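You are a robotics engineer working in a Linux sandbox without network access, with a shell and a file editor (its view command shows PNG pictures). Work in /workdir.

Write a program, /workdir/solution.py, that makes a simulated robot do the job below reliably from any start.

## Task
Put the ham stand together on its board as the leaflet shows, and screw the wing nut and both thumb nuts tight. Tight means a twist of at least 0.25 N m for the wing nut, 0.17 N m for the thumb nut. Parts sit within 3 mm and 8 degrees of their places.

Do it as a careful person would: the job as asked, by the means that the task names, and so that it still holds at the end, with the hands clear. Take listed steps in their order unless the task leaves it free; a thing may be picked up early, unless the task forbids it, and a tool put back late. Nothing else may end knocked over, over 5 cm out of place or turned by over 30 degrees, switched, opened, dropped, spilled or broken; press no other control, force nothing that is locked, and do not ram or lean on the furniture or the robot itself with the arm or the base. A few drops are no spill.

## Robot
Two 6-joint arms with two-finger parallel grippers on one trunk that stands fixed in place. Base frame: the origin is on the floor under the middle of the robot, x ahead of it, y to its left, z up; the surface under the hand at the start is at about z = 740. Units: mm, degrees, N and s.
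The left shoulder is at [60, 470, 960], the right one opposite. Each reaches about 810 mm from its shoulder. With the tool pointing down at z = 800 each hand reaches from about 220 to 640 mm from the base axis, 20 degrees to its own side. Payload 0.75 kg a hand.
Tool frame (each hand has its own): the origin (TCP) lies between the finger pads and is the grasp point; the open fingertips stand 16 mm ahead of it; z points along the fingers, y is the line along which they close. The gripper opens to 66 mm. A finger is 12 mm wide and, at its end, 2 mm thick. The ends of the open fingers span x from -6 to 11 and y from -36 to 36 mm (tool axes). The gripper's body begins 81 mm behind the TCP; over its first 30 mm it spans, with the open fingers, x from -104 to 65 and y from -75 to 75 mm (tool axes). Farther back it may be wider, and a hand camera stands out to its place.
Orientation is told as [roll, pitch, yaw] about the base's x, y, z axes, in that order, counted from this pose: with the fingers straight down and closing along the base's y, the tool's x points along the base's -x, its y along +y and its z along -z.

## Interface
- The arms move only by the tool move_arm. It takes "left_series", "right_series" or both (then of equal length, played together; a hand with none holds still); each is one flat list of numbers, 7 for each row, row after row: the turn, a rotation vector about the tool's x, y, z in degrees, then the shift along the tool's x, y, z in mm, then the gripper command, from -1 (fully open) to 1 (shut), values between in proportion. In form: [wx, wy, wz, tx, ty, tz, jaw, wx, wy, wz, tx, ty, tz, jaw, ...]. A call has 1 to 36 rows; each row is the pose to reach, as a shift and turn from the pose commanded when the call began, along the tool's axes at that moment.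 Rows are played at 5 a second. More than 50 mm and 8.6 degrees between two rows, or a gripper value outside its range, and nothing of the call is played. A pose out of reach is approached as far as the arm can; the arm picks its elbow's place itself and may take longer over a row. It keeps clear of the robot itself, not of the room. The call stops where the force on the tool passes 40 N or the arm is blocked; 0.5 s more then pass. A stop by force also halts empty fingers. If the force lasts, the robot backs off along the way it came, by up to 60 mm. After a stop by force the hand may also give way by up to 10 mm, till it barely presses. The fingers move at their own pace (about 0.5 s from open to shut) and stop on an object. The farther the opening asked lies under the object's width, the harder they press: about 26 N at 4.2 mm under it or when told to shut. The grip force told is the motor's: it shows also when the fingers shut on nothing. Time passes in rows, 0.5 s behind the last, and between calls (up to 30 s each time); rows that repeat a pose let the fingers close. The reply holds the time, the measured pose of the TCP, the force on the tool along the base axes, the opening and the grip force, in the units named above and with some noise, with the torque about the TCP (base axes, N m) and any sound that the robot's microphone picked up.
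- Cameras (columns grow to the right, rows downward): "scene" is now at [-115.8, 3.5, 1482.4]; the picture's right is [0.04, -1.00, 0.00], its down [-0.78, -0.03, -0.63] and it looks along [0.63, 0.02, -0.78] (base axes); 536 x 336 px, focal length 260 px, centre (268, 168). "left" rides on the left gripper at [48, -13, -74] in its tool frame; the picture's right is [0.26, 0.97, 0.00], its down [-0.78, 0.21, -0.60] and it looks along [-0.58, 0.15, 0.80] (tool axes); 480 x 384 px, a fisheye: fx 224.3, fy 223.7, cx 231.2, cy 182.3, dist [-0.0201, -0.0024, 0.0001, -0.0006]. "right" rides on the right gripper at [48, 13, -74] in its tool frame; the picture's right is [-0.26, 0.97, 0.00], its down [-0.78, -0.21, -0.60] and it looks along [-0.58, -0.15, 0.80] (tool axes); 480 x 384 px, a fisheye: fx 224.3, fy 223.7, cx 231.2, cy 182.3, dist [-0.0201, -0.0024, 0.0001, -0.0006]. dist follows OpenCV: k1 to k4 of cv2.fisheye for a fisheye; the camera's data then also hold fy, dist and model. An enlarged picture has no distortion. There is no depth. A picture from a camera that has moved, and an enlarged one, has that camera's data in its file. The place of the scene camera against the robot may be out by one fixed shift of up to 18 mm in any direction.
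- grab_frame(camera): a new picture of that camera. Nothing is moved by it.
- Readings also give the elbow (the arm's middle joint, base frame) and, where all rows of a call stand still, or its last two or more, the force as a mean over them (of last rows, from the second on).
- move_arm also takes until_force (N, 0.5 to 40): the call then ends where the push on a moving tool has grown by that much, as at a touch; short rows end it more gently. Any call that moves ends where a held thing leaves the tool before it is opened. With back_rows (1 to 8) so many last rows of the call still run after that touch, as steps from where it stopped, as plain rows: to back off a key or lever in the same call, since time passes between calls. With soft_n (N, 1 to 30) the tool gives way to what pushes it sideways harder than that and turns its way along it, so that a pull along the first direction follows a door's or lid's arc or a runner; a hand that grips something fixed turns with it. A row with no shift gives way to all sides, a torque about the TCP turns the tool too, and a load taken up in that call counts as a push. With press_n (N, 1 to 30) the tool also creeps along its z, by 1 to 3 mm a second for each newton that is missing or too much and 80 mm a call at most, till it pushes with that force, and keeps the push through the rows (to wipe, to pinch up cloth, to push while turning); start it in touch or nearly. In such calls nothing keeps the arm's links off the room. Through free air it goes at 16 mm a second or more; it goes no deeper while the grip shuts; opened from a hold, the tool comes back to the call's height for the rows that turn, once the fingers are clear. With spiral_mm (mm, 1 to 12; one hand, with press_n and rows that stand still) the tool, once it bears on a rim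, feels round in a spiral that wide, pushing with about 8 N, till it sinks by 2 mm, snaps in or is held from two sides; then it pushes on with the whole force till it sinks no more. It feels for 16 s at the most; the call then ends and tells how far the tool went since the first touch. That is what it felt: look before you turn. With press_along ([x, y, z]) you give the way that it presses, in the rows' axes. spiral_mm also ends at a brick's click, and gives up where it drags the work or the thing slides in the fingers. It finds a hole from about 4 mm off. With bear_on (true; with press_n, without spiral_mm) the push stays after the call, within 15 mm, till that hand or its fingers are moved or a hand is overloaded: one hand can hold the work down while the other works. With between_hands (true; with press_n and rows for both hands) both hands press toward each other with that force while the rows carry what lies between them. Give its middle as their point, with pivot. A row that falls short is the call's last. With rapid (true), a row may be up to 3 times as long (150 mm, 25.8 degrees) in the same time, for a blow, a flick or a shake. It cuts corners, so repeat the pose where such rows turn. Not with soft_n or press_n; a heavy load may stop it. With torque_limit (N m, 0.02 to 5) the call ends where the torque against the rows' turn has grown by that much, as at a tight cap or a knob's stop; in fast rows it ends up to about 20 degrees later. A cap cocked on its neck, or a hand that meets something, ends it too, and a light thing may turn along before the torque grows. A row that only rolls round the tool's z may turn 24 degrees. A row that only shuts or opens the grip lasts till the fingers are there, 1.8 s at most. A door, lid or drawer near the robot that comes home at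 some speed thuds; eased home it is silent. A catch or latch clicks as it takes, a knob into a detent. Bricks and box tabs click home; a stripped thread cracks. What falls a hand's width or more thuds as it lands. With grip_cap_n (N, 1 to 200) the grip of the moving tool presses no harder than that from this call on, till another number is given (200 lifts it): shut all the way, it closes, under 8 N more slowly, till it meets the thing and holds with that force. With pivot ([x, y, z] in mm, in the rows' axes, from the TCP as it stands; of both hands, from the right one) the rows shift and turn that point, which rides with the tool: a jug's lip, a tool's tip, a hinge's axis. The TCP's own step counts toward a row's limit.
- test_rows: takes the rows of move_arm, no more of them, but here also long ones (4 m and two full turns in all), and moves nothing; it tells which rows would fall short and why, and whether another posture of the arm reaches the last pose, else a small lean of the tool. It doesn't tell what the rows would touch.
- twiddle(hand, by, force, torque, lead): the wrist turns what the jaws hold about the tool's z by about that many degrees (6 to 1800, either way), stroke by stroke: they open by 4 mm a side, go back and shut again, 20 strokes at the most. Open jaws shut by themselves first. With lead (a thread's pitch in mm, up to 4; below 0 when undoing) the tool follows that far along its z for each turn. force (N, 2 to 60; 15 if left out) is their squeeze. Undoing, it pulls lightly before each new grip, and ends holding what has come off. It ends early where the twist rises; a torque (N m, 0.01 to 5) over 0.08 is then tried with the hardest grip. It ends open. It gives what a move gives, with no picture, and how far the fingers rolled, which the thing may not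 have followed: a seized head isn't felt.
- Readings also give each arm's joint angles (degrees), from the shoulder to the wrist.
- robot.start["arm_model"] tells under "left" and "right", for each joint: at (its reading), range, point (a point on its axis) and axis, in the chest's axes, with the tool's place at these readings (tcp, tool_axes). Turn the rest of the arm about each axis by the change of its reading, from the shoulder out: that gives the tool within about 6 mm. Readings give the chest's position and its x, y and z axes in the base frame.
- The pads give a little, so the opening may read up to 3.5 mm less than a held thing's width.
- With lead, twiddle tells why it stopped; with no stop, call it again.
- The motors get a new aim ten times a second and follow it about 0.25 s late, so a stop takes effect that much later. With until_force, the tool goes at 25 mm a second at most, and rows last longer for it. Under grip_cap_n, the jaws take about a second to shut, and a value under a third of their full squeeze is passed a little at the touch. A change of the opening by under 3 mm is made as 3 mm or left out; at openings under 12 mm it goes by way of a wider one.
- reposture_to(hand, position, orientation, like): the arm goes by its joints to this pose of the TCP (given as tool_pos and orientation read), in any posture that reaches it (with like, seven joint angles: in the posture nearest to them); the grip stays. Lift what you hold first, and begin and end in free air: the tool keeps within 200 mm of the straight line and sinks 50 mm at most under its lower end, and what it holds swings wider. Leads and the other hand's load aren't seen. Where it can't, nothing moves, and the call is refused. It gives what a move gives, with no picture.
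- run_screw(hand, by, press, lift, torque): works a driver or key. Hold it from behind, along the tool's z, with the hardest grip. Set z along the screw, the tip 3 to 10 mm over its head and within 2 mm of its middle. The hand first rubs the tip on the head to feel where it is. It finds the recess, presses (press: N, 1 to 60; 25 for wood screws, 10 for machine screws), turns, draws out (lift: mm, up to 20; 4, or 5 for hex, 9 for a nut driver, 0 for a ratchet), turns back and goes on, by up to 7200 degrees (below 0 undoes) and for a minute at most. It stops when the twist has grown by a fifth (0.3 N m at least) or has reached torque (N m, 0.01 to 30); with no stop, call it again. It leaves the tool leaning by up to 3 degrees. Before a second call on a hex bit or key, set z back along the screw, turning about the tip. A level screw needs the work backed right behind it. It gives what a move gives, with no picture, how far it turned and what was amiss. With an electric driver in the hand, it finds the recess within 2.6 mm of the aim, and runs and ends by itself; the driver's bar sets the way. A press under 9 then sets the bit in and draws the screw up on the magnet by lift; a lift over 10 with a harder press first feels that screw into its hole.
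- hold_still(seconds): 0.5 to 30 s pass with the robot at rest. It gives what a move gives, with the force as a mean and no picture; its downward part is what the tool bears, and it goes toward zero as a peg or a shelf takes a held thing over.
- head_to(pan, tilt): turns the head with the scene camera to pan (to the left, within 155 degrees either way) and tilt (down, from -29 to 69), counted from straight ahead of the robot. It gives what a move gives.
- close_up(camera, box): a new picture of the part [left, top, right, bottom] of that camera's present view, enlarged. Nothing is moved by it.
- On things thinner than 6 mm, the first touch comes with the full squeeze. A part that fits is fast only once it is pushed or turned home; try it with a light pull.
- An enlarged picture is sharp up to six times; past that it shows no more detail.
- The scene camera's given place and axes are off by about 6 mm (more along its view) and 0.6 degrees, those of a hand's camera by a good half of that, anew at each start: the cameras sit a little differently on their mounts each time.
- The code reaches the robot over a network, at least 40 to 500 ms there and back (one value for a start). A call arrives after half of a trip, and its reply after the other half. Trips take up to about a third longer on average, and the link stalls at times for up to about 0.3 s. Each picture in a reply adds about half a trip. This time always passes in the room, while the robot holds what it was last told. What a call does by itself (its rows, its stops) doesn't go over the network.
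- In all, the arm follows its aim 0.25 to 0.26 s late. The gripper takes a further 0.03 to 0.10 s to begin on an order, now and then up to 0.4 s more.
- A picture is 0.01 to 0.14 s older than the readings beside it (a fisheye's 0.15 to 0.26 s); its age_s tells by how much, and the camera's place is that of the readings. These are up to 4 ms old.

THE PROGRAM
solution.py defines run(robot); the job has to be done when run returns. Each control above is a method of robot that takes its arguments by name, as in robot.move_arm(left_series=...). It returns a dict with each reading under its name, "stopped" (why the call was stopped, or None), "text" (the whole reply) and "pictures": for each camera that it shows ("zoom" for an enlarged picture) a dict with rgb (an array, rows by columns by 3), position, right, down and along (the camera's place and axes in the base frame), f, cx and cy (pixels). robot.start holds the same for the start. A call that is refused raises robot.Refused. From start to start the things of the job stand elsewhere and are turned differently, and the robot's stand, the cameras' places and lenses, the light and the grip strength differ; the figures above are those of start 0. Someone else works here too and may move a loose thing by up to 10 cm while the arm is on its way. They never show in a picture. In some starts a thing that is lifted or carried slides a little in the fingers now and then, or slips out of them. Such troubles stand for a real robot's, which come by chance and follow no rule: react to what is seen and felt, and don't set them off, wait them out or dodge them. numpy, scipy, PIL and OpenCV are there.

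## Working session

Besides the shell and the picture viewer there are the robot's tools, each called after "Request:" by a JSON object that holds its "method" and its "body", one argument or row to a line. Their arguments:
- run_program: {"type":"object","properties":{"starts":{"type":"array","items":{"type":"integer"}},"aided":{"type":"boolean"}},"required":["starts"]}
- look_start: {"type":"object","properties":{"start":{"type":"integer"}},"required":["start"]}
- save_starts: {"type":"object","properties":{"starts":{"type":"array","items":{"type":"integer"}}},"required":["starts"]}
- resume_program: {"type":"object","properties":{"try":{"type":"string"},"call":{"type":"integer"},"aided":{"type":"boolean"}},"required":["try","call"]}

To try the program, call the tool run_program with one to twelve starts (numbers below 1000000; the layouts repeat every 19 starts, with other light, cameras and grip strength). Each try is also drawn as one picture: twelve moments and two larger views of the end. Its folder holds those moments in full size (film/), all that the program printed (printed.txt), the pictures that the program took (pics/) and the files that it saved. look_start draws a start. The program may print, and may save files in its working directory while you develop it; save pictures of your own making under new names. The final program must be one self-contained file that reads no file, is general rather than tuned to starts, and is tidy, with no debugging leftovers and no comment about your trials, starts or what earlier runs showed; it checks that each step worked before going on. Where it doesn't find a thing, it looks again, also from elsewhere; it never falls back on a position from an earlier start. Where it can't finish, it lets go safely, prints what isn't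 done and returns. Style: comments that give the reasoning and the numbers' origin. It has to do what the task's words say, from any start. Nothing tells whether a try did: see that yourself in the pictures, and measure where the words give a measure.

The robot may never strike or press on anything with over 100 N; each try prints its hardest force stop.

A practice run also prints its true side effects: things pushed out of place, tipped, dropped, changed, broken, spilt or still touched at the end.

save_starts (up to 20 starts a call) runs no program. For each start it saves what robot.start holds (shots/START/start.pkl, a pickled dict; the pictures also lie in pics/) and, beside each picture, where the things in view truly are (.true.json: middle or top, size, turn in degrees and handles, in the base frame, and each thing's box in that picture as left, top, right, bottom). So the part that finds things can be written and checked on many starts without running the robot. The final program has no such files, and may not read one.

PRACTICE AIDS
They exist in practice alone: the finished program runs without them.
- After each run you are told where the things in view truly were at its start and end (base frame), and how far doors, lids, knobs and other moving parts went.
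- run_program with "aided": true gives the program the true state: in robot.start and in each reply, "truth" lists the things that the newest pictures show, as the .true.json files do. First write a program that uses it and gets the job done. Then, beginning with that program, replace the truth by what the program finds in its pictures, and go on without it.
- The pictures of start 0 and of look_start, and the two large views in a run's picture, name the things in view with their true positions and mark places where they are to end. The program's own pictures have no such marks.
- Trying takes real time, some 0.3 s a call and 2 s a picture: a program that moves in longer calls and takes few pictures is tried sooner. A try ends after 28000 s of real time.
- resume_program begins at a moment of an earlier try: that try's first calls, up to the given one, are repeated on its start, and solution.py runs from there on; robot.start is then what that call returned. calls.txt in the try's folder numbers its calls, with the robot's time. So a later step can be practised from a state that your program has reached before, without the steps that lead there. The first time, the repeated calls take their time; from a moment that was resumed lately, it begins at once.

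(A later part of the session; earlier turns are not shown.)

Request:
{"method": "run_program", "body": {
  "starts": [41,43,44,46,47,48,59,69],
  "aided": true
}}

```text
start 41: the program ran to its end; ended at 484 s after 270 calls; force stops 0; side effects: none; picture: runs/029_start41/film.png
truly, at the start (base frame, mm): ham stand board middle [512.0, -5.0, 844.0], turned -92.0 degrees; hip cradle middle [522.0, -425.0, 765.0], turned -77.0 degrees; drip dish middle [478.0, 288.0, 756.0], turned -89.0 degrees; dark upright middle [488.0, 391.0, 822.0], turned -80.0 degrees; stand arm middle [382.0, 372.0, 756.0], turned -89.0 degrees; hoof yoke middle [485.0, -306.0, 800.0], turned -77.0 degrees; clamp bar middle [317.0, -282.0, 746.0], turned -98.0 degrees; wing nut middle [433.0, 358.0, 756.0], turned 116.0 degrees; thumb nut middle [313.0, -427.0, 746.0], turned -16.0 degrees; upright tray middle [432.0, 362.0, 746.0], turned -89.0 degrees; yoke tray middle [477.0, -384.0, 753.0], turned -77.0 degrees
truly, at the end (base frame, mm): ham stand board middle [353.0, 15.0, 844.0], turned -88.0 degrees; hip cradle middle [359.0, -134.0, 789.0], turned 92.0 degrees; drip dish middle [354.0, 26.0, 780.0], turned 123.0 degrees; dark upright middle [346.0, 181.0, 846.0], turned 92.0 degrees; stand arm middle [347.0, 166.0, 920.0], turned -87.0 degrees; hoof yoke middle [485.0, -306.0, 800.0], turned -77.0 degrees; clamp bar middle [317.0, -282.0, 746.0], turned -98.0 degrees; wing nut middle [372.0, 116.0, 778.0], turned -32.0 degrees; thumb nut middle [313.0, -427.0, 746.0], turned -16.0 degrees; thumb nut middle [445.0, -452.0, 752.0], turned 87.0 degrees; bundle of envelopes middle [310.0, 850.0, 807.0], turned 80.0 degrees; upright tray middle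 [432.0, 362.0, 746.0], turned -89.0 degrees; trinket dish middle [100.0, 870.0, 812.0], turned 0.0 degrees
Trouble: no hand can take the wing nut to its place
Trouble: stopped in row 4 (left hand): the held thing left the tool; the commanded pose is now the measured one
Trouble: no hand can take the wing nut to its place
Not done: the wing nut isn't on the stand; the yoke isn't on the stand; the clamp bar isn't on the stand; the thumb nut isn't on the stand; the thumb nut isn't on the stand
end 270 calls 465.10 s 743 real

start 43: the program ran to its end; ended at 658 s after 427 calls; force stops 0; side effects: none; picture: runs/029_start43/film.png
truly, at the start (base frame, mm): ham stand board middle [508.0, 93.0, 844.0], turned -83.0 degrees; hip cradle middle [597.0, -285.0, 759.0], turned -73.0 degrees; drip dish middle [495.0, 385.0, 756.0], turned -90.0 degrees; dark upright middle [472.0, 543.0, 822.0], turned -58.0 degrees; stand arm middle [400.0, 471.0, 756.0], turned -90.0 degrees; hoof yoke middle [493.0, -205.0, 800.0], turned -90.0 degrees; clamp bar middle [325.0, -156.0, 746.0], turned 24.0 degrees; wing nut middle [382.0, 366.0, 756.0], turned -10.0 degrees; thumb nut middle [341.0, -286.0, 746.0], turned 72.0 degrees; thumb nut middle [512.0, -380.0, 752.0], turned -103.0 degrees; upright tray middle [450.0, 461.0, 746.0], turned -90.0 degrees; yoke tray middle [468.0, -280.0, 753.0], turned -90.0 degrees
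truly, at the end (base frame, mm): ham stand board middle [371.0, 73.0, 844.0], turned -91.0 degrees; hip cradle middle [369.0, -76.0, 789.0], turned -91.0 degrees; drip dish middle [373.0, 83.0, 780.0], turned 29.0 degrees; dark upright middle [473.0, 540.0, 822.0], turned -58.0 degrees; stand arm middle [401.0, 471.0, 756.0], turned -90.0 degrees; hoof yoke middle [493.0, -205.0, 800.0], turned -90.0 degrees; clamp bar middle [434.0, -312.0, 752.0], turned -83.0 degrees; wing nut middle [382.0, 366.0, 756.0], turned -10.0 degrees; thumb nut middle [341.0, -286.0, 746.0], turned 72.0 degrees; thumb nut middle [512.0, -380.0, 752.0], turned -103.0 degrees; upright tray middle [451.0, 461.0, 746.0], turned -90.0 degrees
truly, parts that move: right hall console drawer slides from 0 (shut) to 125 (open) mm: 0 at the start, 0 to 0 on the way, 0 at the end
Trouble: the cradle is out of sight
Trouble: something is in the way
Trouble: the upright doesn't go on
Trouble: the upright doesn't go on
Not done: the upright isn't on the stand; the arm isn't on the stand; the wing nut isn't on the stand; the yoke isn't on the stand; the clamp bar isn't on the stand; the thumb nut isn't on the stand; the thumb nut isn't on the stand; the dish doesn't show in its place
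end 427 calls 657.70 s 1103 real

start 44: the program ran to its end; ended at 1273 s after 619 calls; force stops 0; side effects: ham yoke is still touched; picture: runs/029_start44/film.png
truly, at the start (base frame, mm): ham stand board middle [415.0, 85.0, 844.0], turned -94.0 degrees; hip cradle middle [388.0, -338.0, 765.0], turned -91.0 degrees; drip dish middle [401.0, 390.0, 756.0], turned -88.0 degrees; dark upright middle [369.0, 538.0, 822.0], turned 46.0 degrees; stand arm middle [303.0, 471.0, 756.0], turned -88.0 degrees; hoof yoke middle [380.0, -213.0, 800.0], turned -91.0 degrees; clamp bar middle [499.0, -215.0, 746.0], turned -101.0 degrees; wing nut middle [385.0, 473.0, 756.0], turned 18.0 degrees; thumb nut middle [291.0, -322.0, 752.0], turned -91.0 degrees; thumb nut middle [274.0, -373.0, 752.0], turned -64.0 degrees; ham stand leaflet middle [626.0, 88.0, 873.0], turned -87.0 degrees; yoke tray middle [354.0, -288.0, 753.0], turned -91.0 degrees; upright tray middle [354.0, 463.0, 746.0], turned -88.0 degrees
truly, at the end (base frame, mm): ham stand board middle [315.0, 73.0, 844.0], turned -89.0 degrees; hip cradle middle [317.0, -77.0, 789.0], turned 91.0 degrees; drip dish middle [316.0, 84.0, 780.0], turned 2.0 degrees; dark upright middle [312.0, 238.0, 846.0], turned -89.0 degrees; stand arm middle [313.0, 223.0, 920.0], turned -89.0 degrees; hoof yoke middle [237.0, 160.0, 813.0], turned -89.0 degrees; clamp bar middle [386.0, 403.0, 752.0], turned 1.0 degrees; wing nut middle [312.0, 238.0, 940.0], turned -38.0 degrees; thumb nut middle [387.0, 463.0, 752.0], turned 84.0 degrees; thumb nut middle [420.0, 508.0, 752.0], turned 83.0 degrees; upright tray middle [354.0, 463.0, 746.0], turned -88.0 degrees
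truly, parts that move: right hall console drawer slides from 0 (shut) to 125 (open) mm: 0 at the start, 0 to 0 on the way, 0 at the end; front door knob turns from 0 (shut) to 55 (open) degrees: -0 at the start, -0 to -0 on the way, -0 at the end
Trouble: the yoke is out of sight
Trouble: the yoke is nowhere to be seen
Trouble: the yoke is out of sight
Trouble: the yoke is out of sight
Not done: the yoke isn't on the stand; the clamp bar isn't on the stand; the thumb nut isn't on the stand; the thumb nut isn't on the stand
end 619 calls 1269.10 s 2098 real

start 46: the program ran to its end; ended at 1512 s after 805 calls; force stops 0; side effects: none; picture: runs/029_start46/film.png
truly, at the start (base frame, mm): ham stand board middle [458.0, 40.0, 844.0], turned -90.0 degrees; hip cradle middle [453.0, -380.0, 765.0], turned -90.0 degrees; drip dish middle [446.0, 327.0, 756.0], turned -102.0 degrees; dark upright middle [493.0, 419.0, 822.0], turned 85.0 degrees; stand arm middle [381.0, 440.0, 756.0], turned 71.0 degrees; hoof yoke middle [443.0, -255.0, 800.0], turned -90.0 degrees; clamp bar middle [309.0, -192.0, 746.0], turned -128.0 degrees; wing nut middle [524.0, 307.0, 750.0], turned 169.0 degrees; thumb nut middle [302.0, -338.0, 746.0], turned 19.0 degrees; thumb nut middle [325.0, -463.0, 746.0], turned 171.0 degrees; upright tray middle [418.0, 410.0, 746.0], turned -102.0 degrees; yoke tray middle [418.0, -330.0, 753.0], turned -90.0 degrees; ham stand leaflet middle [734.0, -41.0, 873.0], turned -101.0 degrees; yellow t-shirt middle [691.0, 518.0, 777.0], its own corners (two of the hem, then the upper outer ends) [[688.0, 522.0, 769.0], [697.0, 513.0, 746.0], [713.0, 587.0, 746.0], [702.0, 438.0, 766.0]], the middle of its top edge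 [753.0, 522.0, 750.0], 21% lying open
truly, at the end (base frame, mm): ham stand board middle [365.0, 38.0, 844.0], turned -84.0 degrees; hip cradle middle [380.0, -111.0, 789.0], turned 95.0 degrees; drip dish middle [365.0, 48.0, 780.0], turned 83.0 degrees; dark upright middle [349.0, 202.0, 846.0], turned -84.0 degrees; stand arm middle [351.0, 188.0, 920.0], turned -84.0 degrees; hoof yoke middle [358.0, 119.0, 964.0], turned -89.0 degrees; clamp bar middle [358.0, 119.0, 998.0], turned 0.0 degrees; wing nut middle [349.0, 202.0, 940.0], turned -134.0 degrees; thumb nut middle [394.0, 119.0, 1010.0], turned 83.0 degrees; thumb nut middle [322.0, 118.0, 1010.0], turned -153.0 degrees; upright tray middle [418.0, 410.0, 746.0], turned -102.0 degrees; bundle of envelopes middle [260.0, 900.0, 807.0], turned 80.0 degrees
truly, parts that move: right hall console drawer slides from 0 (shut) to 125 (open) mm: 0 at the start, 0 to 0 on the way, 0 at the end
Trouble: the thumb nut is out of sight
Trouble: the thumb nut is out of sight
The ham stand is put together and its nuts are tight.
end 805 calls 1507.00 s 2476 real

start 47: the program ran to its end; ended at 1246 s after 741 calls; force stops 0; side effects: none; picture: runs/029_start47/film.png
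truly, at the start (base frame, mm): ham stand board middle [515.0, -20.0, 844.0], turned -93.0 degrees; hip cradle middle [502.0, -431.0, 765.0], turned -89.0 degrees; drip dish middle [513.0, 285.0, 756.0], turned -90.0 degrees; dark upright middle [518.0, 430.0, 822.0], turned -90.0 degrees; stand arm middle [418.0, 370.0, 756.0], turned -90.0 degrees; hoof yoke middle [490.0, -306.0, 800.0], turned -89.0 degrees; clamp bar middle [397.0, -333.0, 752.0], turned -89.0 degrees; wing nut middle [518.0, 355.0, 756.0], turned -90.0 degrees; thumb nut middle [320.0, -351.0, 746.0], turned 177.0 degrees; thumb nut middle [406.0, -472.0, 752.0], turned -89.0 degrees; upright tray middle [468.0, 360.0, 746.0], turned -90.0 degrees
truly, at the end (base frame, mm): ham stand board middle [359.0, 6.0, 844.0], turned -91.0 degrees; hip cradle middle [357.0, -144.0, 789.0], turned -91.0 degrees; drip dish middle [361.0, 16.0, 780.0], turned 149.0 degrees; dark upright middle [363.0, 170.0, 846.0], turned 89.0 degrees; stand arm middle [362.0, 156.0, 920.0], turned -91.0 degrees; hoof yoke middle [360.0, 86.0, 964.0], turned -96.0 degrees; clamp bar middle [360.0, 86.0, 998.0], turned 175.0 degrees; wing nut middle [362.0, 171.0, 940.0], turned -43.0 degrees; thumb nut middle [452.0, 400.0, 752.0], turned -65.0 degrees; thumb nut middle [396.0, 82.0, 1010.0], turned 84.0 degrees; bundle of envelopes middle [310.0, 850.0, 807.0], turned 80.0 degrees
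truly, parts that move: right hall console drawer slides from 0 (shut) to 125 (open) mm: 0 at the start, 0 to 0 on the way, 0 at the end
Trouble: stopped in row 7 (left hand): the held thing left the tool; the commanded pose is now the measured one
Trouble: the thumb nut is out of sight
Trouble: the thumb nut is out of sight
Trouble: the thumb nut binds above its seat
Not done: the thumb nut isn't on the stand; the thumb nut isn't tight
end 741 calls 1243.50 s 2062 real

start 48: the program ran to its end; ended at 487 s after 361 calls; force stops 0; side effects: none; picture: runs/029_start48/film.png
truly, at the start (base frame, mm): ham stand board middle [455.0, -22.0, 844.0], turned -91.0 degrees; hip cradle middle [453.0, -430.0, 765.0], turned -90.0 degrees; drip dish middle [463.0, 285.0, 756.0], turned -90.0 degrees; dark upright middle [468.0, 430.0, 822.0], turned -90.0 degrees; stand arm middle [368.0, 370.0, 756.0], turned -90.0 degrees; hoof yoke middle [443.0, -305.0, 800.0], turned -90.0 degrees; clamp bar middle [274.0, -290.0, 746.0], turned 52.0 degrees; wing nut middle [426.0, 364.0, 756.0], turned -46.0 degrees; thumb nut middle [532.0, -428.0, 746.0], turned -129.0 degrees; thumb nut middle [374.0, -448.0, 752.0], turned -108.0 degrees; yoke tray middle [418.0, -380.0, 753.0], turned -90.0 degrees; ham stand leaflet middle [702.0, -17.0, 873.0], turned -96.0 degrees; upright tray middle [418.0, 360.0, 746.0], turned -90.0 degrees
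truly, at the end (base frame, mm): ham stand board middle [316.0, 12.0, 844.0], turned -90.0 degrees; hip cradle middle [316.0, -139.0, 789.0], turned -90.0 degrees; drip dish middle [317.0, 21.0, 780.0], turned -180.0 degrees; dark upright middle [317.0, 176.0, 846.0], turned 90.0 degrees; stand arm middle [317.0, 161.0, 920.0], turned -89.0 degrees; hoof yoke middle [443.0, -305.0, 800.0], turned -90.0 degrees; clamp bar middle [274.0, -290.0, 746.0], turned 52.0 degrees; wing nut middle [325.0, 200.0, 938.0], turned 77.0 degrees; thumb nut middle [532.0, -428.0, 746.0], turned -129.0 degrees; thumb nut middle [374.0, -448.0, 752.0], turned -107.0 degrees; bundle of envelopes middle [260.0, 850.0, 807.0], turned 80.0 degrees; yoke tray middle [418.0, -380.0, 753.0], turned -90.0 degrees; upright tray middle [418.0, 360.0, 746.0], turned -90.0 degrees
truly, parts that move: right hall console drawer slides from 0 (shut) to 125 (open) mm: 0 at the start, 0 to 0 on the way, 0 at the end
Trouble: the arm doesn't go down
Trouble: stopped in row 4 (left hand): the held thing left the tool; the commanded pose is now the measured one
Trouble: the wing nut is out of sight
Not done: the wing nut isn't on the stand; the yoke isn't on the stand; the clamp bar isn't on the stand; the thumb nut isn't on the stand; the thumb nut isn't on the stand
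end 361 calls 485.60 s 796 real

start 59: the program ran to its end; ended at 437 s after 260 calls; force stops 0; side effects: none; picture: runs/029_start59/film.png
truly, at the start (base frame, mm): ham stand board middle [517.0, -24.0, 844.0], turned -89.0 degrees; hip cradle middle [516.0, -437.0, 765.0], turned -32.0 degrees; drip dish middle [499.0, 278.0, 756.0], turned -173.0 degrees; dark upright middle [518.0, 430.0, 822.0], turned -90.0 degrees; stand arm middle [418.0, 370.0, 756.0], turned -90.0 degrees; hoof yoke middle [493.0, -305.0, 800.0], turned -90.0 degrees; clamp bar middle [323.0, -433.0, 746.0], turned -90.0 degrees; wing nut middle [582.0, 337.0, 753.0], turned 174.0 degrees; thumb nut middle [590.0, -276.0, 746.0], turned -178.0 degrees; thumb nut middle [396.0, -473.0, 752.0], turned -117.0 degrees; yoke tray middle [468.0, -380.0, 753.0], turned -90.0 degrees; upright tray middle [468.0, 360.0, 746.0], turned -90.0 degrees
truly, at the end (base frame, mm): ham stand board middle [348.0, 12.0, 844.0], turned -89.0 degrees; hip cradle middle [350.0, -138.0, 789.0], turned -89.0 degrees; drip dish middle [349.0, 21.0, 780.0], turned 68.0 degrees; dark upright middle [345.0, 176.0, 846.0], turned 91.0 degrees; stand arm middle [345.0, 161.0, 920.0], turned -89.0 degrees; hoof yoke middle [493.0, -305.0, 800.0], turned -90.0 degrees; clamp bar middle [323.0, -433.0, 746.0], turned -90.0 degrees; wing nut middle [582.0, 337.0, 753.0], turned 174.0 degrees; thumb nut middle [590.0, -276.0, 746.0], turned -178.0 degrees; thumb nut middle [396.0, -473.0, 752.0], turned -117.0 degrees; bundle of envelopes middle [310.0, 850.0, 807.0], turned 80.0 degrees; coin middle [100.0, 848.0, 809.0], turned 80.0 degrees
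truly, parts that move: right hall console drawer slides from 0 (shut) to 125 (open) mm: 0 at the start, 0 to 0 on the way, 0 at the end
Trouble: no hand can take the wing nut to its place
Trouble: no hand can take the wing nut to its place
Trouble: no hand can take the wing nut to its place
Not done: the wing nut isn't on the stand; the yoke isn't on the stand; the clamp bar isn't on the stand; the thumb nut isn't on the stand; the thumb nut isn't on the stand
end 260 calls 425.60 s 680 real

start 69: the program ran to its end; ended at 1749 s after 945 calls; force stops 0; side effects: none; picture: runs/029_start69/film.png
truly, at the start (base frame, mm): ham stand board middle [416.0, 83.0, 844.0], turned -90.0 degrees; hip cradle middle [409.0, -306.0, 765.0], turned -139.0 degrees; drip dish middle [413.0, 385.0, 756.0], turned -90.0 degrees; dark upright middle [425.0, 519.0, 822.0], turned 3.0 degrees; stand arm middle [318.0, 470.0, 756.0], turned -90.0 degrees; hoof yoke middle [411.0, -214.0, 800.0], turned -95.0 degrees; clamp bar middle [239.0, -242.0, 746.0], turned -90.0 degrees; wing nut middle [482.0, 417.0, 752.0], turned -26.0 degrees; thumb nut middle [311.0, -246.0, 752.0], turned 169.0 degrees; thumb nut middle [310.0, -371.0, 752.0], turned -95.0 degrees; upright tray middle [368.0, 460.0, 746.0], turned -90.0 degrees; yoke tray middle [379.0, -287.0, 753.0], turned -95.0 degrees; ham stand leaflet middle [650.0, 87.0, 873.0], turned -97.0 degrees; yellow t-shirt middle [641.0, 568.0, 777.0], its own corners (two of the hem, then the upper outer ends) [[638.0, 572.0, 769.0], [647.0, 563.0, 746.0], [663.0, 637.0, 746.0], [652.0, 488.0, 766.0]], the middle of its top edge [703.0, 572.0, 750.0], 21% lying open; white wash basket middle [648.0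, 575.0, 780.0], turned 0.0 degrees
truly, at the end (base frame, mm): ham stand board middle [325.0, 73.0, 844.0], turned -91.0 degrees; hip cradle middle [321.0, -76.0, 789.0], turned -91.0 degrees; drip dish middle [326.0, 83.0, 780.0], turned -91.0 degrees; dark upright middle [329.0, 237.0, 846.0], turned -91.0 degrees; stand arm middle [329.0, 223.0, 920.0], turned -91.0 degrees; hoof yoke middle [327.0, 153.0, 964.0], turned -95.0 degrees; clamp bar middle [327.0, 153.0, 998.0], turned 175.0 degrees; wing nut middle [329.0, 238.0, 940.0], turned 143.0 degrees; thumb nut middle [292.0, 156.0, 1010.0], turned 52.0 degrees; thumb nut middle [363.0, 149.0, 1010.0], turned -173.0 degrees; upright tray middle [367.0, 460.0, 746.0], turned -90.0 degrees
truly, parts that move: right hall console drawer slides from 0 (shut) to 125 (open) mm: 0 at the start, 0 to 0 on the way, 0 at the end
Trouble: the grip on the clamp bar failed
Trouble: the grip on the clamp bar failed
Trouble: stopped in row 7 (left hand): the held thing left the tool; the commanded pose is now the measured one
Not done: the wing nut doesn't show in its place
end 945 calls 1744.30 s 2678 real
```

```bash
cd /workdir; cat dev/lg.sh dev/tr.sh dev/mv.py; W=170 dev/lg.sh 029_start41 'fetch arm' 'arrive' | tail -70
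```

```text
#!/bin/bash
# lg.sh run from-pattern [exclude] : compact log
awk -v p="$2" 'f||$0~p{f=1;print}' /workdir/runs/$1/log.txt | grep -E '^ *[0-9]+ +[0-9.]+ +[0-9]+ ' | grep -Ev "${3:-@@@}" | sed -E "s/^ *([0-9]+) +[0-9.]+ +[0-9]+ +/\1 /; s/\[ +/[/g; s/ +/ /g; s/ \]/]/g; s/'(name|centre|yaw|tilt|foot_top_z)': //g; s/\.0([],])/\1/g; s/ None$//" | cut -c1-${W:-150}
#!/bin/bash
# tr.sh run n before after [exclude]: log around the n-th TROUBLE
W=${W:-160} /workdir/dev/lg.sh $1 '^ ' "${5:-in hand|TRUTH|checkpoint}" | sed -E 's/STOPPED move_arm stopped in/ST/; s/; the commanded.*//; s/ moved / m/' > /tmp/lg.txt
n=$(grep -n TROUBLE /tmp/lg.txt | sed -n "$2p" | cut -d: -f1); sed -n "$((n-$3)),$((n+$4))p" /tmp/lg.txt
# mv.py height run:n,n,n run:n,n ... -> /tmp/m.jpg, one row per argument
import sys,cv2,numpy as np
H=int(sys.argv[1]);r=[]
for a in sys.argv[2:]:
    run,ns=a.split(':');ims=[cv2.imread(f'/workdir/runs/{run}/v{int(n):03d}.jpg') for n in ns.split(',')]
    r.append(np.hstack([cv2.resize(i,(int(i.shape[1]*H/i.shape[0]),H),interpolation=cv2.INTER_AREA) for i in ims]))
W=max(x.shape[1] for x in r);cv2.imwrite('/tmp/m.jpg',np.vstack([np.pad(x,((0,0),(0,W-x.shape[1]),(0,0))) for x in r]),[1,92])
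207 fitted arm [-0.27 0.43 1.85] [0.17 -0.04 0.14]
208 TRUTH board [353, 15, 844] -88.00
208 TRUTH hip cradle [149.1 0.8 49.] 0.00 {0, [770, 808]}
208 TRUTH drip dish [-11. 1.4 40.] 31.00 {0, [770, 790]}
208 TRUTH dark upright [-166.1 -1.2 106.] 0.00 {0, [770, 922]}
208 TRUTH stand arm [-151.1 -0.7 180.] 1.00 {0, [910, 930]}
208 checkpoint s5 208
208 TROUBLE no hand can take the wing nut to its place []
211 travel left [250. 560. 1100.] via 0 18
220 v129 scene 0.88 board:275:0.88 moved [0.11 0.01]
221 v130 scene 1.00 tray:57:1.00 moved [0.23 0.17]
222 v131 scene 0.97 tray:51:0.97 moved [0.11 0.1]
223 v132 scene 0.85 yoke:162:0.85 moved [0.15 0.23]
224 v133 scene 0.94 clamp bar:106:0.94 moved [0.27 0.67]
225 v134 scene 0.41 wing nut:56:0.41 moved [0.63 0.45]
225 v135 scene 0.33 wing nut:52:0.33 moved [1.6 6.52]
226 v136 scene 0.90 thumb nut:45:0.90 moved [0.23 0.04]
227 v137 scene 0.74 thumb nut:51:0.74 moved [0.29 0.04]
227 find wing nut 0.77
227 found wing nut True [432. 357. 746.]
228 v138 scene 0.91 board:138:0.87 dish:93:0.92 upright:123:0.92 arm:242:0.92 moved [0.21 0.06]
228 v139 scene 0.92 arm:242:0.92 moved [0.11 0.09]
228 fetch wing nut left lean 0 w 41 cost 3.60 [432. 357. 746.] to [345. 178. 929.]
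228 travel left [435. 358. 820.] via 0 18
230 v140 left 0.76 wing nut:331:0.76 moved [1.12 3.32]
232 v141 left 0.77 wing nut:360:0.77 moved [0.41 0.22]
234 v142 left 0.83 wing nut:362:0.83 moved [0.34 0.05]
234 grasp wing nut miss [0.07 1.38 0.] 0.39
235 width 40.20 of 41 28.00
237 v143 left 0.73 wing nut:245:0.73 moved [0.51 0.68]
237 in hand [4.7 0. 20.9] 40.20
237 travel left [346. 182. 980.] via 2 18
239 v144 left 0.89 wing nut:139:0.89 moved [0.08 0.07]
239 in hand [4.6 0. 20.9] 40.20
239 v145 left 0.90 board:36:0.91 arm:142:0.89 moved [1.05 0.21]
240 v146 scene 0.94 board:53:0.88 dish:26:1.00 upright:91:0.99 arm:232:0.94 wing nut:44:0.90 moved [0.09 0.03]
240 line up wing nut [0.23 0.89 10.14] miss 2.55 doubt 0.36
244 v147 left 0.86 wing nut:139:0.86 moved [0.13 0.04]
244 in hand [4.4 0.2 21.2] 40.20
244 v148 left 0.88 board:32:0.87 arm:148:0.88 moved [0.4 0.12]
245 v149 scene 0.95 board:52:0.91 dish:35:1.00 upright:97:0.99 arm:223:0.95 wing nut:48:0.90 moved [0.07 0.03]
245 line up wing nut [0.12 -0.2 3.4] miss 0.30 doubt 0.34
246 STOPPED move_arm stopped in row 4 (left hand): the held thing left the tool; the commanded pose is now the measured one
246 TROUBLE stopped in row 4 (left hand): the held thing left the tool; the commanded pose is now the measured one ['fit', 'enter', 'sink', 'play']
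250 travel left [250. 560. 1100.] via 0 18
259 v150 scene 0.89 board:277:0.89 moved [0.16 0.1]
260 v151 scene 1.00 tray:57:1.00 moved [0.08 0.06]
261 v152 scene 0.98 tray:51:0.98 moved [0.08 0.06]
262 v153 scene 0.85 yoke:162:0.85 moved [0.12 0.05]
263 v154 scene 0.94 clamp bar:106:0.94 moved [0.22 0.07]
264 v155 scene 0.90 thumb nut:45:0.90 moved [0.25 0.04]
265 v156 scene 0.74 thumb nut:51:0.74 moved [0.28 0.04]
265 find wing nut 0.63
265 found wing nut True [362. 155. 770.]
266 v157 scene 0.92 board:122:0.87 dish:89:0.95 upright:119:0.94 arm:242:0.93 moved [0.07 0.09]
266 v158 scene 0.94 arm:242:0.94 moved [0.04 0.02]
266 TROUBLE no hand can take the wing nut to its place []
267 v159 scene 0.87 board:188:0.94 cradle:238:0.82 dish:128:0.87 moved [0.07 0.02]
267 v160 scene 0.82 cradle:238:0.82 moved [0.04 0.06]
267 report cradle 0.82 [-0.51 0.51 -0.] 0.37
268 v161 scene 0.89 board:248:0.92 cradle:185:0.83 dish:151:0.91 upright:90:0.84 arm:149:0.92 moved [0.08 0.01]
268 v162 scene 0.91 dish:151:0.91 moved [0.01 0.01]
268 report dish 0.91 [-0.33 2.72 0.07] 0.08
269 v163 scene 0.91 board:149:0.89 dish:85:0.92 upright:129:0.89 arm:242:0.93 moved [0.05 0.02]
269 v164 scene 0.93 upright:129:0.93 moved [0.18 0.07]
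269 report upright 0.93 [-1.24 2.14 0.03] 0.63
270 v165 scene 0.94 board:122:0.88 dish:89:0.95 upright:126:0.97 arm:242:0.94 moved [0.06 0.01]
270 v166 scene 0.94 arm:242:0.94 moved [0.02 0.01]
270 report arm 0.94 [-0.62 0.76 0.59] 0.49
270 end 270 calls 465.10 s 743 real
```

```bash
cd /workdir; W=170 dev/lg.sh 029_start41 '^ ' 'in hand' | awk '$1>=170 && $1<=208' | head -70; echo; W=170 dev/lg.sh 029_start41 '^ ' '' | awk '$1>=236 && $1<=250' | grep -v ' v[0-9]'; grep -n "wing nut" runs/029_start41/log.txt | head -8 | cut -c1-200
```

```text
172 v95 left 0.81 board:154:0.81 dish:127:0.74 upright:291:0.83 moved [2.09 0.25]
172 v96 left 0.86 upright:288:0.86 moved [0.28 0.06]
173 v97 scene 0.89 board:165:0.94 dish:84:0.89 upright:201:0.86 moved [0.06 0.02]
173 v98 scene 0.87 upright:201:0.87 moved [0.13 0.1]
173 fitted upright [-0.25 -0.31 1.54] [0.06 -0.02 -0.02]
174 TRUTH board [353, 15, 844] -88.00
174 TRUTH hip cradle [149.1 0.8 49.] 0.00 {0, [770, 808]}
174 TRUTH drip dish [-11. 1.4 40.] 31.00 {0, [770, 790]}
174 TRUTH dark upright [-166.2 -2.2 106.] 0.00 {0, [770, 922]}
174 checkpoint s4 174
174 fetch arm left lean 0 w 40 cost 2.50 [381. 371. 746.] to [345. 164. 909.]
174 travel left [381. 367. 820.] via 1 18
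176 v99 left 0.98 arm:199:0.98 moved [1.42 0.14]
177 arrive left [0.7 -0.1 -0.6] 0.23 2.60
178 v100 left 0.97 arm:193:0.97 moved [0.31 0.04]
179 arrive left [0.5 0.3 -0.3] 0.30 2.70
180 v101 left 0.97 arm:168:0.97 moved [0.56 0.11]
180 grasp arm miss [-0.45 -0.29 -0.26] 0.30
181 width 39.50 of 40 28.20
183 v102 left 0.88 arm:150:0.88 moved [0.38 0.49]
183 travel left [285. 158. 987.] via 1 18
185 v103 left 0.93 arm:109:0.93 moved [0.16 0.06]
185 v104 left 0.80 board:18:0.68 upright:38:0.85 moved [2.41 0.84]
186 v105 scene 0.85 board:99:0.86 dish:47:0.56 upright:103:0.85 arm:189:0.92 moved [0.3 0.17]
186 travel left [345. 161. 977.] via 0 18
188 v106 left 0.89 arm:109:0.89 moved [0.04 0.11]
188 v107 left 0.00 moved [0. 0.]
188 v108 left 0.00 moved [0. 0.]
189 v109 scene 0.92 board:48:0.92 dish:33:0.45 upright:169:0.95 arm:183:0.97 moved [0.24 0.03]
189 line up arm [0.17 -0.5 11.94] miss 2.77 doubt 0.67
190 arrive left [0.3 -0.8 -0.] 0.31 2.10
191 arrive left [0.4 -0.1 0.2] 0.24 2.30
192 v110 left 0.89 arm:109:0.89 moved [0.02 0.03]
192 v111 left 0.00 moved [0. 0.]
192 v112 left 0.00 moved [0. 0.]
193 v113 scene 0.90 board:47:0.97 dish:39:0.43 upright:159:0.92 arm:183:0.97 moved [0.13 0.02]
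193 line up arm [-0.08 0.07 2.97] miss 0.15 doubt 0.64
194 entered arm [0.28 0.78 30.41] of 38 1.60
195 v114 left 0.89 arm:109:0.89 moved [0.05 0.05]
195 v115 left 0.00 moved [0. 0.]
195 v116 left 0.00 moved [0. 0.]
196 v117 scene 0.90 board:47:0.99 dish:45:0.48 upright:137:0.94 arm:176:0.96 moved [0.06 0.02]
198 v118 left 0.89 arm:107:0.89 moved [0.11 0.07]
198 v119 left 0.00 board:14:0.82 moved [0.83 0.13]
198 v120 left 0.00 board:13:0.66 moved [7.53 0.29]
199 v121 scene 0.88 board:77:0.95 dish:84:0.56 upright:122:0.97 arm:169:0.95 moved [0.07 0.04]
199 lowered arm [-0.4 0.68 7.31] [0.15 -0.2 0.42] 2.30
200 touch 10.31 5.87
201 v122 left 0.86 arm:106:0.86 moved [0.18 0.55]
201 v123 left 0.73 board:16:0.73 moved [0.88 0.13]
202 v124 scene 0.85 board:118:0.88 dish:90:0.52 upright:127:0.94 arm:169:0.93 moved [0.18 0.01]
202 down arm [-0.21 0.4 1.31] [0.11 0.28 0.47] 11.70
206 v125 left 0.84 board:60:0.82 cradle:53:0.94 arm:129:0.81 moved [1.53 0.37]
206 v126 left 0.81 arm:129:0.81 moved [0.02 0.02]
207 v127 scene 0.88 board:115:0.96 dish:91:0.52 upright:131:0.96 arm:207:0.95 moved [0.15 0.07]
207 v128 scene 0.95 arm:207:0.95 moved [0.06 0.05]
207 fitted arm [-0.27 0.43 1.85] [0.17 -0.04 0.14]
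208 TRUTH board [353, 15, 844] -88.00
208 TRUTH hip cradle [149.1 0.8 49.] 0.00 {0, [770, 808]}
208 TRUTH drip dish [-11. 1.4 40.] 31.00 {0, [770, 790]}
208 TRUTH dark upright [-166.1 -1.2 106.] 0.00 {0, [770, 922]}
208 TRUTH stand arm [-151.1 -0.7 180.] 1.00 {0, [910, 930]}
208 checkpoint s5 208
208 TROUBLE no hand can take the wing nut to its place []

237 in hand [4.7 0. 20.9] 40.20
237 travel left [346. 182. 980.] via 2 18
239 in hand [4.6 0. 20.9] 40.20
240 line up wing nut [0.23 0.89 10.14] miss 2.55 doubt 0.36
241 arrive left [-1.1 0.3 0.1] 0.35 1.50
242 arrive left [0.1 1.2 0.] 0.12 2.90
243 arrive left [-0.2 0. 0.5] 0.14 2.20
244 in hand [4.4 0.2 21.2] 40.20
245 line up wing nut [0.12 -0.2 3.4] miss 0.30 doubt 0.34
246 STOPPED move_arm stopped in row 4 (left hand): the held thing left the tool; the commanded pose is now the measured one
246 TROUBLE stopped in row 4 (left hand): the held thing left the tool; the commanded pose is now the measured one ['fit', 'enter', 'sink', 'play']
250 travel left [250. 560. 1100.] via 0 18
21:  11   13.1    47     find wing nut 0.60
22:  11   13.1    47     found wing nut True [672. 691. 740.]
299: 208  391.2   612   TROUBLE no hand can take the wing nut to its place []
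306: 225  403.5   634       v134 scene 0.41 wing nut:56:0.41 moved [0.63 0.45]
307: 225  403.5   634       v135 scene 0.33 wing nut:52:0.33 moved [1.6  6.52]
310: 227  403.5   641     find wing nut 0.77
311: 227  403.5   641     found wing nut True [432. 357. 746.]
314: 228  403.5   646   fetch wing nut left lean 0 w 41 cost 3.60 [432. 357. 746.] to [345. 178. 929.]
```

```bash
cd /workdir; dev/tr.sh 029_start48 1 62 0 'in hand|TRUTH|checkpoint|arrive'; echo ...; dev/tr.sh 029_start48 2 22 0
```

```text
212 v140 left 0.72 board:17:0.72 m[6.1 2.16]
213 v141 scene 0.95 board:41:0.84 upright:114:0.96 arm:214:0.97 m[4.03 1.37]
213 down arm [-0.43 0.54 1.94] [0.2 0.39 1.11] 13.10
217 v142 left 0.79 board:56:0.70 cradle:50:0.86 arm:133:0.80 m[1.55 0.31]
217 v143 left 0.81 arm:133:0.81 m[0.06 0.15]
218 v144 scene 0.94 board:57:0.71 dish:35:1.00 upright:124:0.97 arm:238:0.96 m[0.22 0.14]
218 v145 scene 0.96 arm:239:0.96 m[0.03 0.06]
218 fitted arm [-0.7 -0.13 2.69] [0.07 -0. 0.64]
218 travel left [323. 157. 985.] via 0 18
220 v146 left 0.81 arm:190:0.81 m[0.76 0.11]
222 v147 left 0.85 arm:191:0.85 m[0.33 0.04]
224 v148 left 0.83 arm:170:0.83 m[0.17 0.02]
224 grasp arm miss [0.25 -0.88 0.18] 0.39
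225 width 39.50 of 40 33.30
226 touch 5.59 0.28
227 v149 left 0.90 arm:105:0.90 m[0.27 0.96]
227 v150 left 0.66 board:15:0.66 m[0.47 0.17]
227 v151 left 0.65 board:15:0.65 m[0.49 0.37]
228 v152 scene 0.96 board:41:0.83 upright:116:0.96 arm:226:0.98 m[0.29 0.02]
228 down arm [-0.43 0.38 2.43] [0.02 0.27 1.19] 13.60
231 touch 8.17 1.55
232 v153 left 0.91 arm:107:0.91 m[0.05 0.04]
232 v154 left 0.72 board:16:0.72 m[0.41 0.09]
233 v155 scene 0.96 board:41:0.87 upright:118:0.97 arm:226:0.98 m[0.16 0.06]
233 down arm [-0.38 0.81 3.83] [0.03 0.33 1.09] 1.50
236 touch 9.59 2.14
237 v156 left 0.89 arm:106:0.89 m[0.07 0.08]
237 v157 left 0.75 board:16:0.75 m[0.48 0.12]
238 v158 scene 0.95 board:38:0.83 upright:117:0.97 arm:227:0.96 m[0.13 0.06]
238 down arm [-0.32 0.91 4.81] [0.12 0.04 1.17] 3.00
242 v159 left 0.80 board:57:0.68 cradle:54:0.88 arm:129:0.81 m[1.36 0.26]
242 v160 left 0.81 arm:129:0.81 m[0.05 0.13]
243 v161 scene 0.95 board:52:0.79 dish:28:1.00 upright:121:0.96 arm:242:0.97 m[0.05 0.05]
243 v162 scene 0.97 arm:242:0.97 m[0.04 0.04]
243 fitted arm [-0.28 0.26 2.98] [0.06 -0.07 1.26]
243 travel left [323. 156. 985.] via 0 18
245 v163 left 0.83 arm:191:0.83 m[0.56 0.1]
247 v164 left 0.89 arm:191:0.89 m[0.77 0.06]
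249 v165 left 0.86 arm:171:0.86 m[0.11 0.06]
249 grasp arm miss [-0.48 -1.14 0.65] 0.35
250 width 39.50 of 40 32.50
251 touch 5.87 0.08
252 v166 left 0.88 arm:105:0.88 m[0.29 0.78]
252 v167 left 0.80 board:15:0.80 m[0.69 0.21]
253 v168 scene 0.96 board:41:0.86 upright:114:0.97 arm:227:0.97 m[0.11 0.]
253 down arm [-0.33 0.81 2.51] [-0.13 0.15 2.] 13.10
256 touch 7.24 0.03
257 v169 left 0.90 arm:107:0.90 m[0.04 0.08]
257 v170 left 0.77 board:15:0.77 m[0.24 0.04]
258 v171 scene 0.95 board:41:0.89 upright:122:0.97 arm:227:0.96 m[0.14 0.02]
258 down arm [-0.26 0.98 4.66] [0.02 -0.06 1.94] 2.00
261 touch 12.25 2.84
262 v172 left 0.90 arm:107:0.90 m[0.11 0.05]
262 v173 left 0.70 board:15:0.70 m[0.18 0.08]
262 v174 left 0.68 board:15:0.68 m[0.96 0.26]
263 v175 scene 0.96 board:38:0.88 upright:118:0.97 arm:226:0.96 m[0.16 0.04]
263 down arm [-0.29 0.97 6.43] [0.28 -0.28 1.92] 4.90
267 v176 left 0.78 board:57:0.66 cradle:56:0.83 arm:127:0.81 m[0.77 0.16]
267 v177 left 0.81 arm:127:0.81 m[0.1 0.18]
268 v178 scene 0.95 board:53:0.76 dish:28:1.00 upright:121:0.97 arm:256:0.97 m[0.05 0.09]
268 v179 scene 0.97 arm:256:0.97 m[0.05 0.03]
268 fitted arm [-0.3 0.07 3.12] [0.06 -0.05 1.47]
268 TROUBLE the arm doesn't go down ['fit']
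...
304 v197 left 0.84 wing nut:139:0.84 m[0.29 0.07]
304 v198 left 0.88 board:30:0.81 arm:143:0.89 m[0.7 0.16]
305 v199 scene 0.97 board:23:0.88 upright:88:1.00 arm:283:0.97 wing nut:66:0.91 m[0.13 0.04]
305 line up wing nut [0.01 0.11 3.12] miss 0.13 doubt 0.40
306 entered wing nut [0.51 3.39 14.43] of 18 9.60
307 v200 left 0.46 wing nut:139:0.46 m[0.48 0.41]
307 v201 left 0.94 wing nut:133:0.94 m[5.5 23.25]
307 v202 left 0.86 board:30:0.91 arm:155:0.85 m[0.45 0.05]
308 v203 scene 0.97 board:26:0.78 upright:94:0.99 arm:280:0.98 wing nut:59:0.94 m[0.11 0.01]
310 v204 left 0.91 wing nut:127:0.91 m[0.17 0.76]
310 v205 left 0.88 board:37:0.85 arm:146:0.89 m[0.55 0.1]
311 v206 scene 0.96 board:29:0.78 upright:88:1.00 arm:297:0.97 wing nut:61:0.93 m[0.08 0.05]
311 line up wing nut [1.53 -2.13 9.44] miss 7.83 doubt 0.36
312 arrive left [0.6 0.3 0.3] 0.41 2.30
313 arrive left [0.1 -0.9 1.5] 0.43 2.00
314 arrive left [0.3 -0.3 -0.1] 0.41 2.70
315 arrive left [0.4 -0. 0.6] 0.47 3.30
316 v207 left 0.92 wing nut:133:0.92 m[0.15 0.51]
316 v208 left 0.89 board:32:0.89 arm:168:0.88 m[1.31 0.2]
317 v209 scene 0.96 board:24:0.88 upright:88:1.00 arm:274:0.97 wing nut:90:0.90 m[0.16 0.03]
317 line up wing nut [-0.1 0.47 3.63] miss 0.65 doubt 0.38
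318 ST row 4 (left hand): the held thing left the tool
318 TROUBLE stopped in row 4 (left hand): the held thing left the tool
```

```bash
cd /workdir; for s in 41 43 44 46 47 48 59 69; do echo "== $s"; W=100 dev/lg.sh 029_start$s '^ ' | grep -E ' (down|fitted) ' | sed -E 's/\] \[.*\]/]/' | awk '{$1="";printf "%s;",$0} END{print ""}' | sed 's/ down /\n d /g; s/; fitted [a-z ]*/ f/g' | tr -d '\n' | cut -c1-900; echo; done; grep -h "fetch wing" runs/029_start*/log.txt runs/023*/log.txt | cut -c22-130
```

```text
== 41
 d cradle [-0.57 0.78 -0.33] 11.10 f[-0.49 0.07 0.02]; d dish [0.67 1.24 1.81] 12.50 f[-0.47 1.62 1.59]; d upright [0.56 0.5 2.28] 10.80; d upright [0.61 1.39 4.43] 0.90; d upright [0.44 1.32 5.7] 3.60 f[-0.25 -0.31 1.54]; d arm [-0.21 0.4 1.31] 11.70 f[-0.27 0.43 1.85];

== 43
 d cradle [-0.56 0.96 -0.2] 10.20 f[-0.7 0.8 -0.65]; d dish [0.37 1.74 1.9] 15.10 f[0.34 1.65 1.23];

== 44
 d cradle [0.04 0.24 -0.63] 8.70 f[-0.01 -0.18 -0.07]; d dish [0.01 0.47 1.7] 11.80 f[-0.39 0.58 1.5]; d upright [-0.41 -0.02 -0.12] 15.90 f[0.02 -1.09 -0.09]; d arm [0.73 0.37 0.65] 11.00 f[0.05 0.75 0.97]; d wing nut [-0.05 -0.08 7.83] 13.60 f[-0.13 -0.05 7.62]; d yoke [4.93 -15.22 20.2] 7.10; d yoke [1.09 -21.58 18.37] 7.70 f[-7.25 -28.02 3.23];

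== 46
 d cradle [-0.66 0.53 -0.25] 10.80 f[-0.11 -0.85 0.66]; d dish [0.27 0.81 1.99] 13.60 f[-0.47 0.86 1.67]; d upright [-0.6 -0.01 -0.26] 15.70 f[0.21 -0.28 0.03]; d arm [-0.29 1.1 0.76] 11.60 f[-0.64 0.65 1.04]; d wing nut [0.1 -0.12 8.21] 12.00 f[-0.15 0.02 7.36]; d yoke [-0.07 -0.6 0.87] 4.00 f[-0.24 -0.26 0.28]; d clamp bar [0.47 -1.36 -0.02] 12.70 f[0.46 -0.22 0.07]; d thumb nut [0.29 0.1 7.52] 7.80; d thumb nut [0.81 -1.69 8.66] 3.90; d thumb nut [0.04 -0.39 7.59] 7.80 f[0.15 0.07 5.56]; d thumb nut [0.32 -1.32 9.38] 10.80; d thumb nut [0.97 -1.23 10.02] 5.90; d thumb nut [0.23 -1.5 9.47] 7.40 f[-0.08 0.33 5.24];

== 47
 d cradle [-0.84 1.11 0.15] 12.70 f[-0.91 0.8 0.84]; d dish [0.47 1.39 1.46] 12.00 f[-0.67 1.4 1.55]; d upright [0.16 1.3 0.1] 14.70 f[0.37 0.8 0.16]; d arm [-0.07 0.58 0.96] 9.00 f[0.01 0.09 1.36]; d wing nut [0.05 0.01 7.92] 12.40 f[-0.09 0. 7.42]; d yoke [-0.42 0.08 0.11] 1.90 f[-0.54 1.4 0.1]; d clamp bar [1.19 -0.03 0.2] 12.90 f[0.97 -0.17 0.25]; d thumb nut [0.05 0.35 7.29] 7.60; d thumb nut [0.29 1.27 8.05] 6.40; d thumb nut [-0.4 2.01 8.23] 8.30 f[-0.25 0.07 5.7];

== 48
 d cradle [-0.04 0.32 0.89] 9.20 f[0.58 0.74 0.52]; d dish [0.46 0.38 1.41] 11.00 f[0.65 0.39 1.56]; d upright [0.62 0.48 2.11] 12.80; d upright [0.83 0.47 5.09] 2.30; d upright [0.46 1.08 7.6] 3.20 f[-0.09 0.05 1.79]; d arm [-0.43 0.54 1.94] 13.10 f[-0.7 -0.13 2.69]; d arm [-0.43 0.38 2.43] 13.60; d arm [-0.38 0.81 3.83] 1.50; d arm [-0.32 0.91 4.81] 3.00 f[-0.28 0.26 2.98]; d arm [-0.33 0.81 2.51] 13.10; d arm [-0.26 0.98 4.66] 2.00; d arm [-0.29 0.97 6.43] 4.90 f[-0.3 0.07 3.12]; TROUBLE the arm doesn't go d ['fit'];

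== 59
 d cradle [-0.12 0.34 -0.14] 11.40 f[-0.14 0.45 0.04]; d dish [0.57 0.61 1.6] 12.40 f[0.91 0.86 1.4]; d upright [0.73 -0.2 -0.11] 14.60 f[0.86 -0.57 0.06]; d arm [1.12 0.14 0.92] 11.10 f[0.99 -0.09 1.1];

== 69
 d cradle [-0.9 -0.05 0.27] 12.30 f[-0.76 0.58 0.09]; d dish [0.74 0.3 1.53] 13.70 f[0.99 0.76 1.16]; d upright [-0.25 0.66 1.73] 17.80 f[0.69 0.06 0.86]; d arm [1.27 0.99 1.01] 12.70 f[1.05 0.28 1.41]; d wing nut [-0.03 -0.02 8.25] 12.90 f[-0.2 0.05 7.75]; d yoke [0.12 -0.06 0.11] 6.20 f[-0.43 0.55 -0.47]; d clamp bar [0.58 -0.32 0.22] 14.00 f[0.65 -0.33 -0.25]; d thumb nut [0.87 -0.77 7.33] 13.50; d thumb nut [0.38 -1.19 7.8] 5.10; d thumb nut [0.43 -1.52 8.27] 1.50 f[0.2 -0.1 5.6]; d thumb nut [0.16 -0.84 8.13] 16.50; d thumb nut [-0. -0.31 8.37] -0.40; d thumb nut [-0.12 -0.26 8.81] -1.10 f[0.14 0.1 5.91];

etch wing nut left lean 0 w 41 cost 3.60 [432. 357. 746.] to [345. 178. 929.]
etch wing nut left lean 0 w 41 cost 3.60 [384. 477. 746.] to [313. 239. 930.]
etch wing nut left lean 0 w 17 cost 3.60 [527. 302. 740.] to [336. 194. 930.]
etch wing nut left lean 0 w 41 cost 3.60 [514. 360. 746.] to [346. 178. 929.]
etch wing nut left lean 0 w 41 cost 3.60 [436. 363. 746.] to [323. 174. 928.]
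etch wing nut left lean 0 w 41 cost 3.40 [401. 648. 740.] to [323. 174. 928.]
etch wing nut left lean 12 w 17 cost 7.50 [484. 416. 745.] to [430. 420. 746.]
etch wing nut left lean 0 w 41 cost 3.60 [430. 419. 746.] to [322. 242. 929.]
etch wing nut left lean 0 w 41 cost 3.60 [494. 381. 746.] to [339. 170. 929.]
etch wing nut left lean 0 w 41 cost 3.60 [414. 457. 746.] to [311. 242. 930.]
etch wing nut left lean 0 w 41 cost 3.60 [425. 456. 746.] to [305. 259. 929.]
etch wing nut left lean 0 w 17 cost 3.90 [527. 331. 746.] to [340. 169. 930.]
```

```bash
cd /workdir; dev/tr.sh 029_start43 1 8 8; echo ....; dev/tr.sh 029_start43 2 40 6 'in hand|TRUTH|checkpoint'
```

```text
78 v27 scene 0.50 board:292:0.50 m[0.88 0.16]
78 v28 scene 0.90 board:290:0.90 m[4.72 0.98]
78 dragged [380.96 71.73 739.9] -90.88
78 fetch cradle right lean -12 w 44 cost 5.70 [607. -286. 740.] to [379. -78. 770.]
78 travel left [250. 560. 1100.] via 1 18
79 travel right [628. -279. 827.] via 1 18
81 v29 right 0.09 cradle:346:0.09 m[7.08 1.]
81 v30 right 0.11 cradle:329:0.11 m[23.44 3.03]
81 TROUBLE the cradle is out of sight ['fetch', 'take', 'close_in', 'behold']
84 travel right [250. -560. 1100.] via 0 18
93 v31 scene 0.95 board:422:0.95 m[0.53 0.05]
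94 v32 scene 0.98 tray:65:0.98 m[0.23 0.09]
95 v33 scene 1.00 tray:56:1.00 m[0.87 0.09]
96 v34 scene 0.94 upright:170:0.94 m[0.15 0.13]
97 v35 scene 0.98 arm:193:0.98 m[0.42 0.06]
98 v36 scene 0.95 dish:136:0.95 m[0.36 0.01]
99 v37 scene 0.76 yoke:174:0.76 m[1.07 0.72]
....
201 arrive left [0.1 -0.3 -5.7] 0.83 2.40
202 arrive left [0.6 0.5 2.6] 0.57 4.60
203 arrive left [0.5 0.2 2.5] 0.45 4.60
204 v107 left 0.94 upright:181:0.94 m[2.76 1.4]
204 v108 left 0.82 board:23:0.82 m[0.5 0.07]
205 v109 scene 0.73 board:147:0.92 dish:70:0.84 upright:133:0.46 m[0.06 0.02]
205 line up upright [2.34 0.61 5.49] miss 2.81 doubt 0.69
206 arrive left [-0.7 0.3 2.7] 0.30 6.20
207 arrive left [-0.2 0.2 2.7] 0.52 7.90
208 arrive left [-0.3 1.1 2.7] 0.44 8.70
209 arrive left [-0.9 0.6 2.6] 0.41 10.10
210 v110 left 0.93 upright:181:0.93 m[0.68 0.32]
210 v111 left 0.82 board:21:0.82 m[0.47 0.04]
211 v112 scene 0.74 board:147:0.90 dish:70:0.84 upright:133:0.50 m[0.07 0.01]
211 line up upright [0.71 -0.93 5.61] miss 1.53 doubt 0.68
212 arrive left [-0.7 -1. 2.7] 0.36 10.40
213 arrive left [-0.2 -0.9 2.5] 0.40 12.00
214 arrive left [-0.8 -0.5 2.6] 0.52 12.10
215 arrive left [-0.8 -0.8 2.5] 0.45 13.90
216 v113 left 0.92 upright:181:0.92 m[0.47 0.25]
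216 v114 left 0.87 board:21:0.87 m[0.48 0.05]
217 v115 scene 0.73 board:147:0.91 dish:71:0.85 upright:133:0.48 m[0.04 0.01]
217 line up upright [0.65 -0.81 5.87] miss 1.41 doubt 0.67
218 arrive left [-0.9 -0.1 2.9] 0.59 15.00
219 arrive left [-0.4 -0.5 2.8] 0.53 16.20
220 arrive left [-0. -0.1 2.7] 0.60 17.70
221 arrive left [0.1 0.8 2.6] 0.32 16.50
222 v116 left 0.92 upright:181:0.92 m[1.28 0.63]
222 v117 left 0.78 board:21:0.78 m[0.44 0.08]
223 v118 scene 0.75 board:147:0.90 dish:71:0.83 upright:133:0.53 m[0.06 0.03]
223 line up upright [0.61 -0.18 5.6] miss 1.13 doubt 0.66
224 entered upright [2.86 5.34 178.15] of 178 24.30
225 v119 left 0.40 upright:183:0.40 m[0.43 0.27]
225 v120 left 0.95 upright:226:0.95 m[8.02 2.99]
225 v121 left 0.84 board:22:0.84 m[0.21 0.03]
226 v122 scene 0.74 board:149:0.87 dish:69:0.87 upright:129:0.53 m[0.09 0.02]
228 v123 left 0.92 upright:176:0.92 m[1.15 0.53]
228 v124 left 0.76 board:16:0.76 m[0.15 0.02]
229 v125 scene 0.72 board:147:0.89 dish:78:0.86 upright:126:0.45 m[0.06 0.01]
229 line up upright [0.82 -1.34 5.79] miss 3.52 doubt 0.68
230 TROUBLE something is in the way ['fit', 'enter', 'line_up', 'arrive']
232 travel left [250. 560. 1100.] via 0 18
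241 v126 scene 0.93 board:373:0.93 m[0.15 0.07]
242 v127 scene 0.99 tray:65:0.99 m[0.18 0.04]
243 v128 scene 1.00 tray:62:1.00 m[0.25 0.05]
244 v129 scene 0.98 arm:193:0.98 m[0.13 0.05]
245 v130 scene 0.81 yoke:174:0.81 m[0.26 0.26]
```

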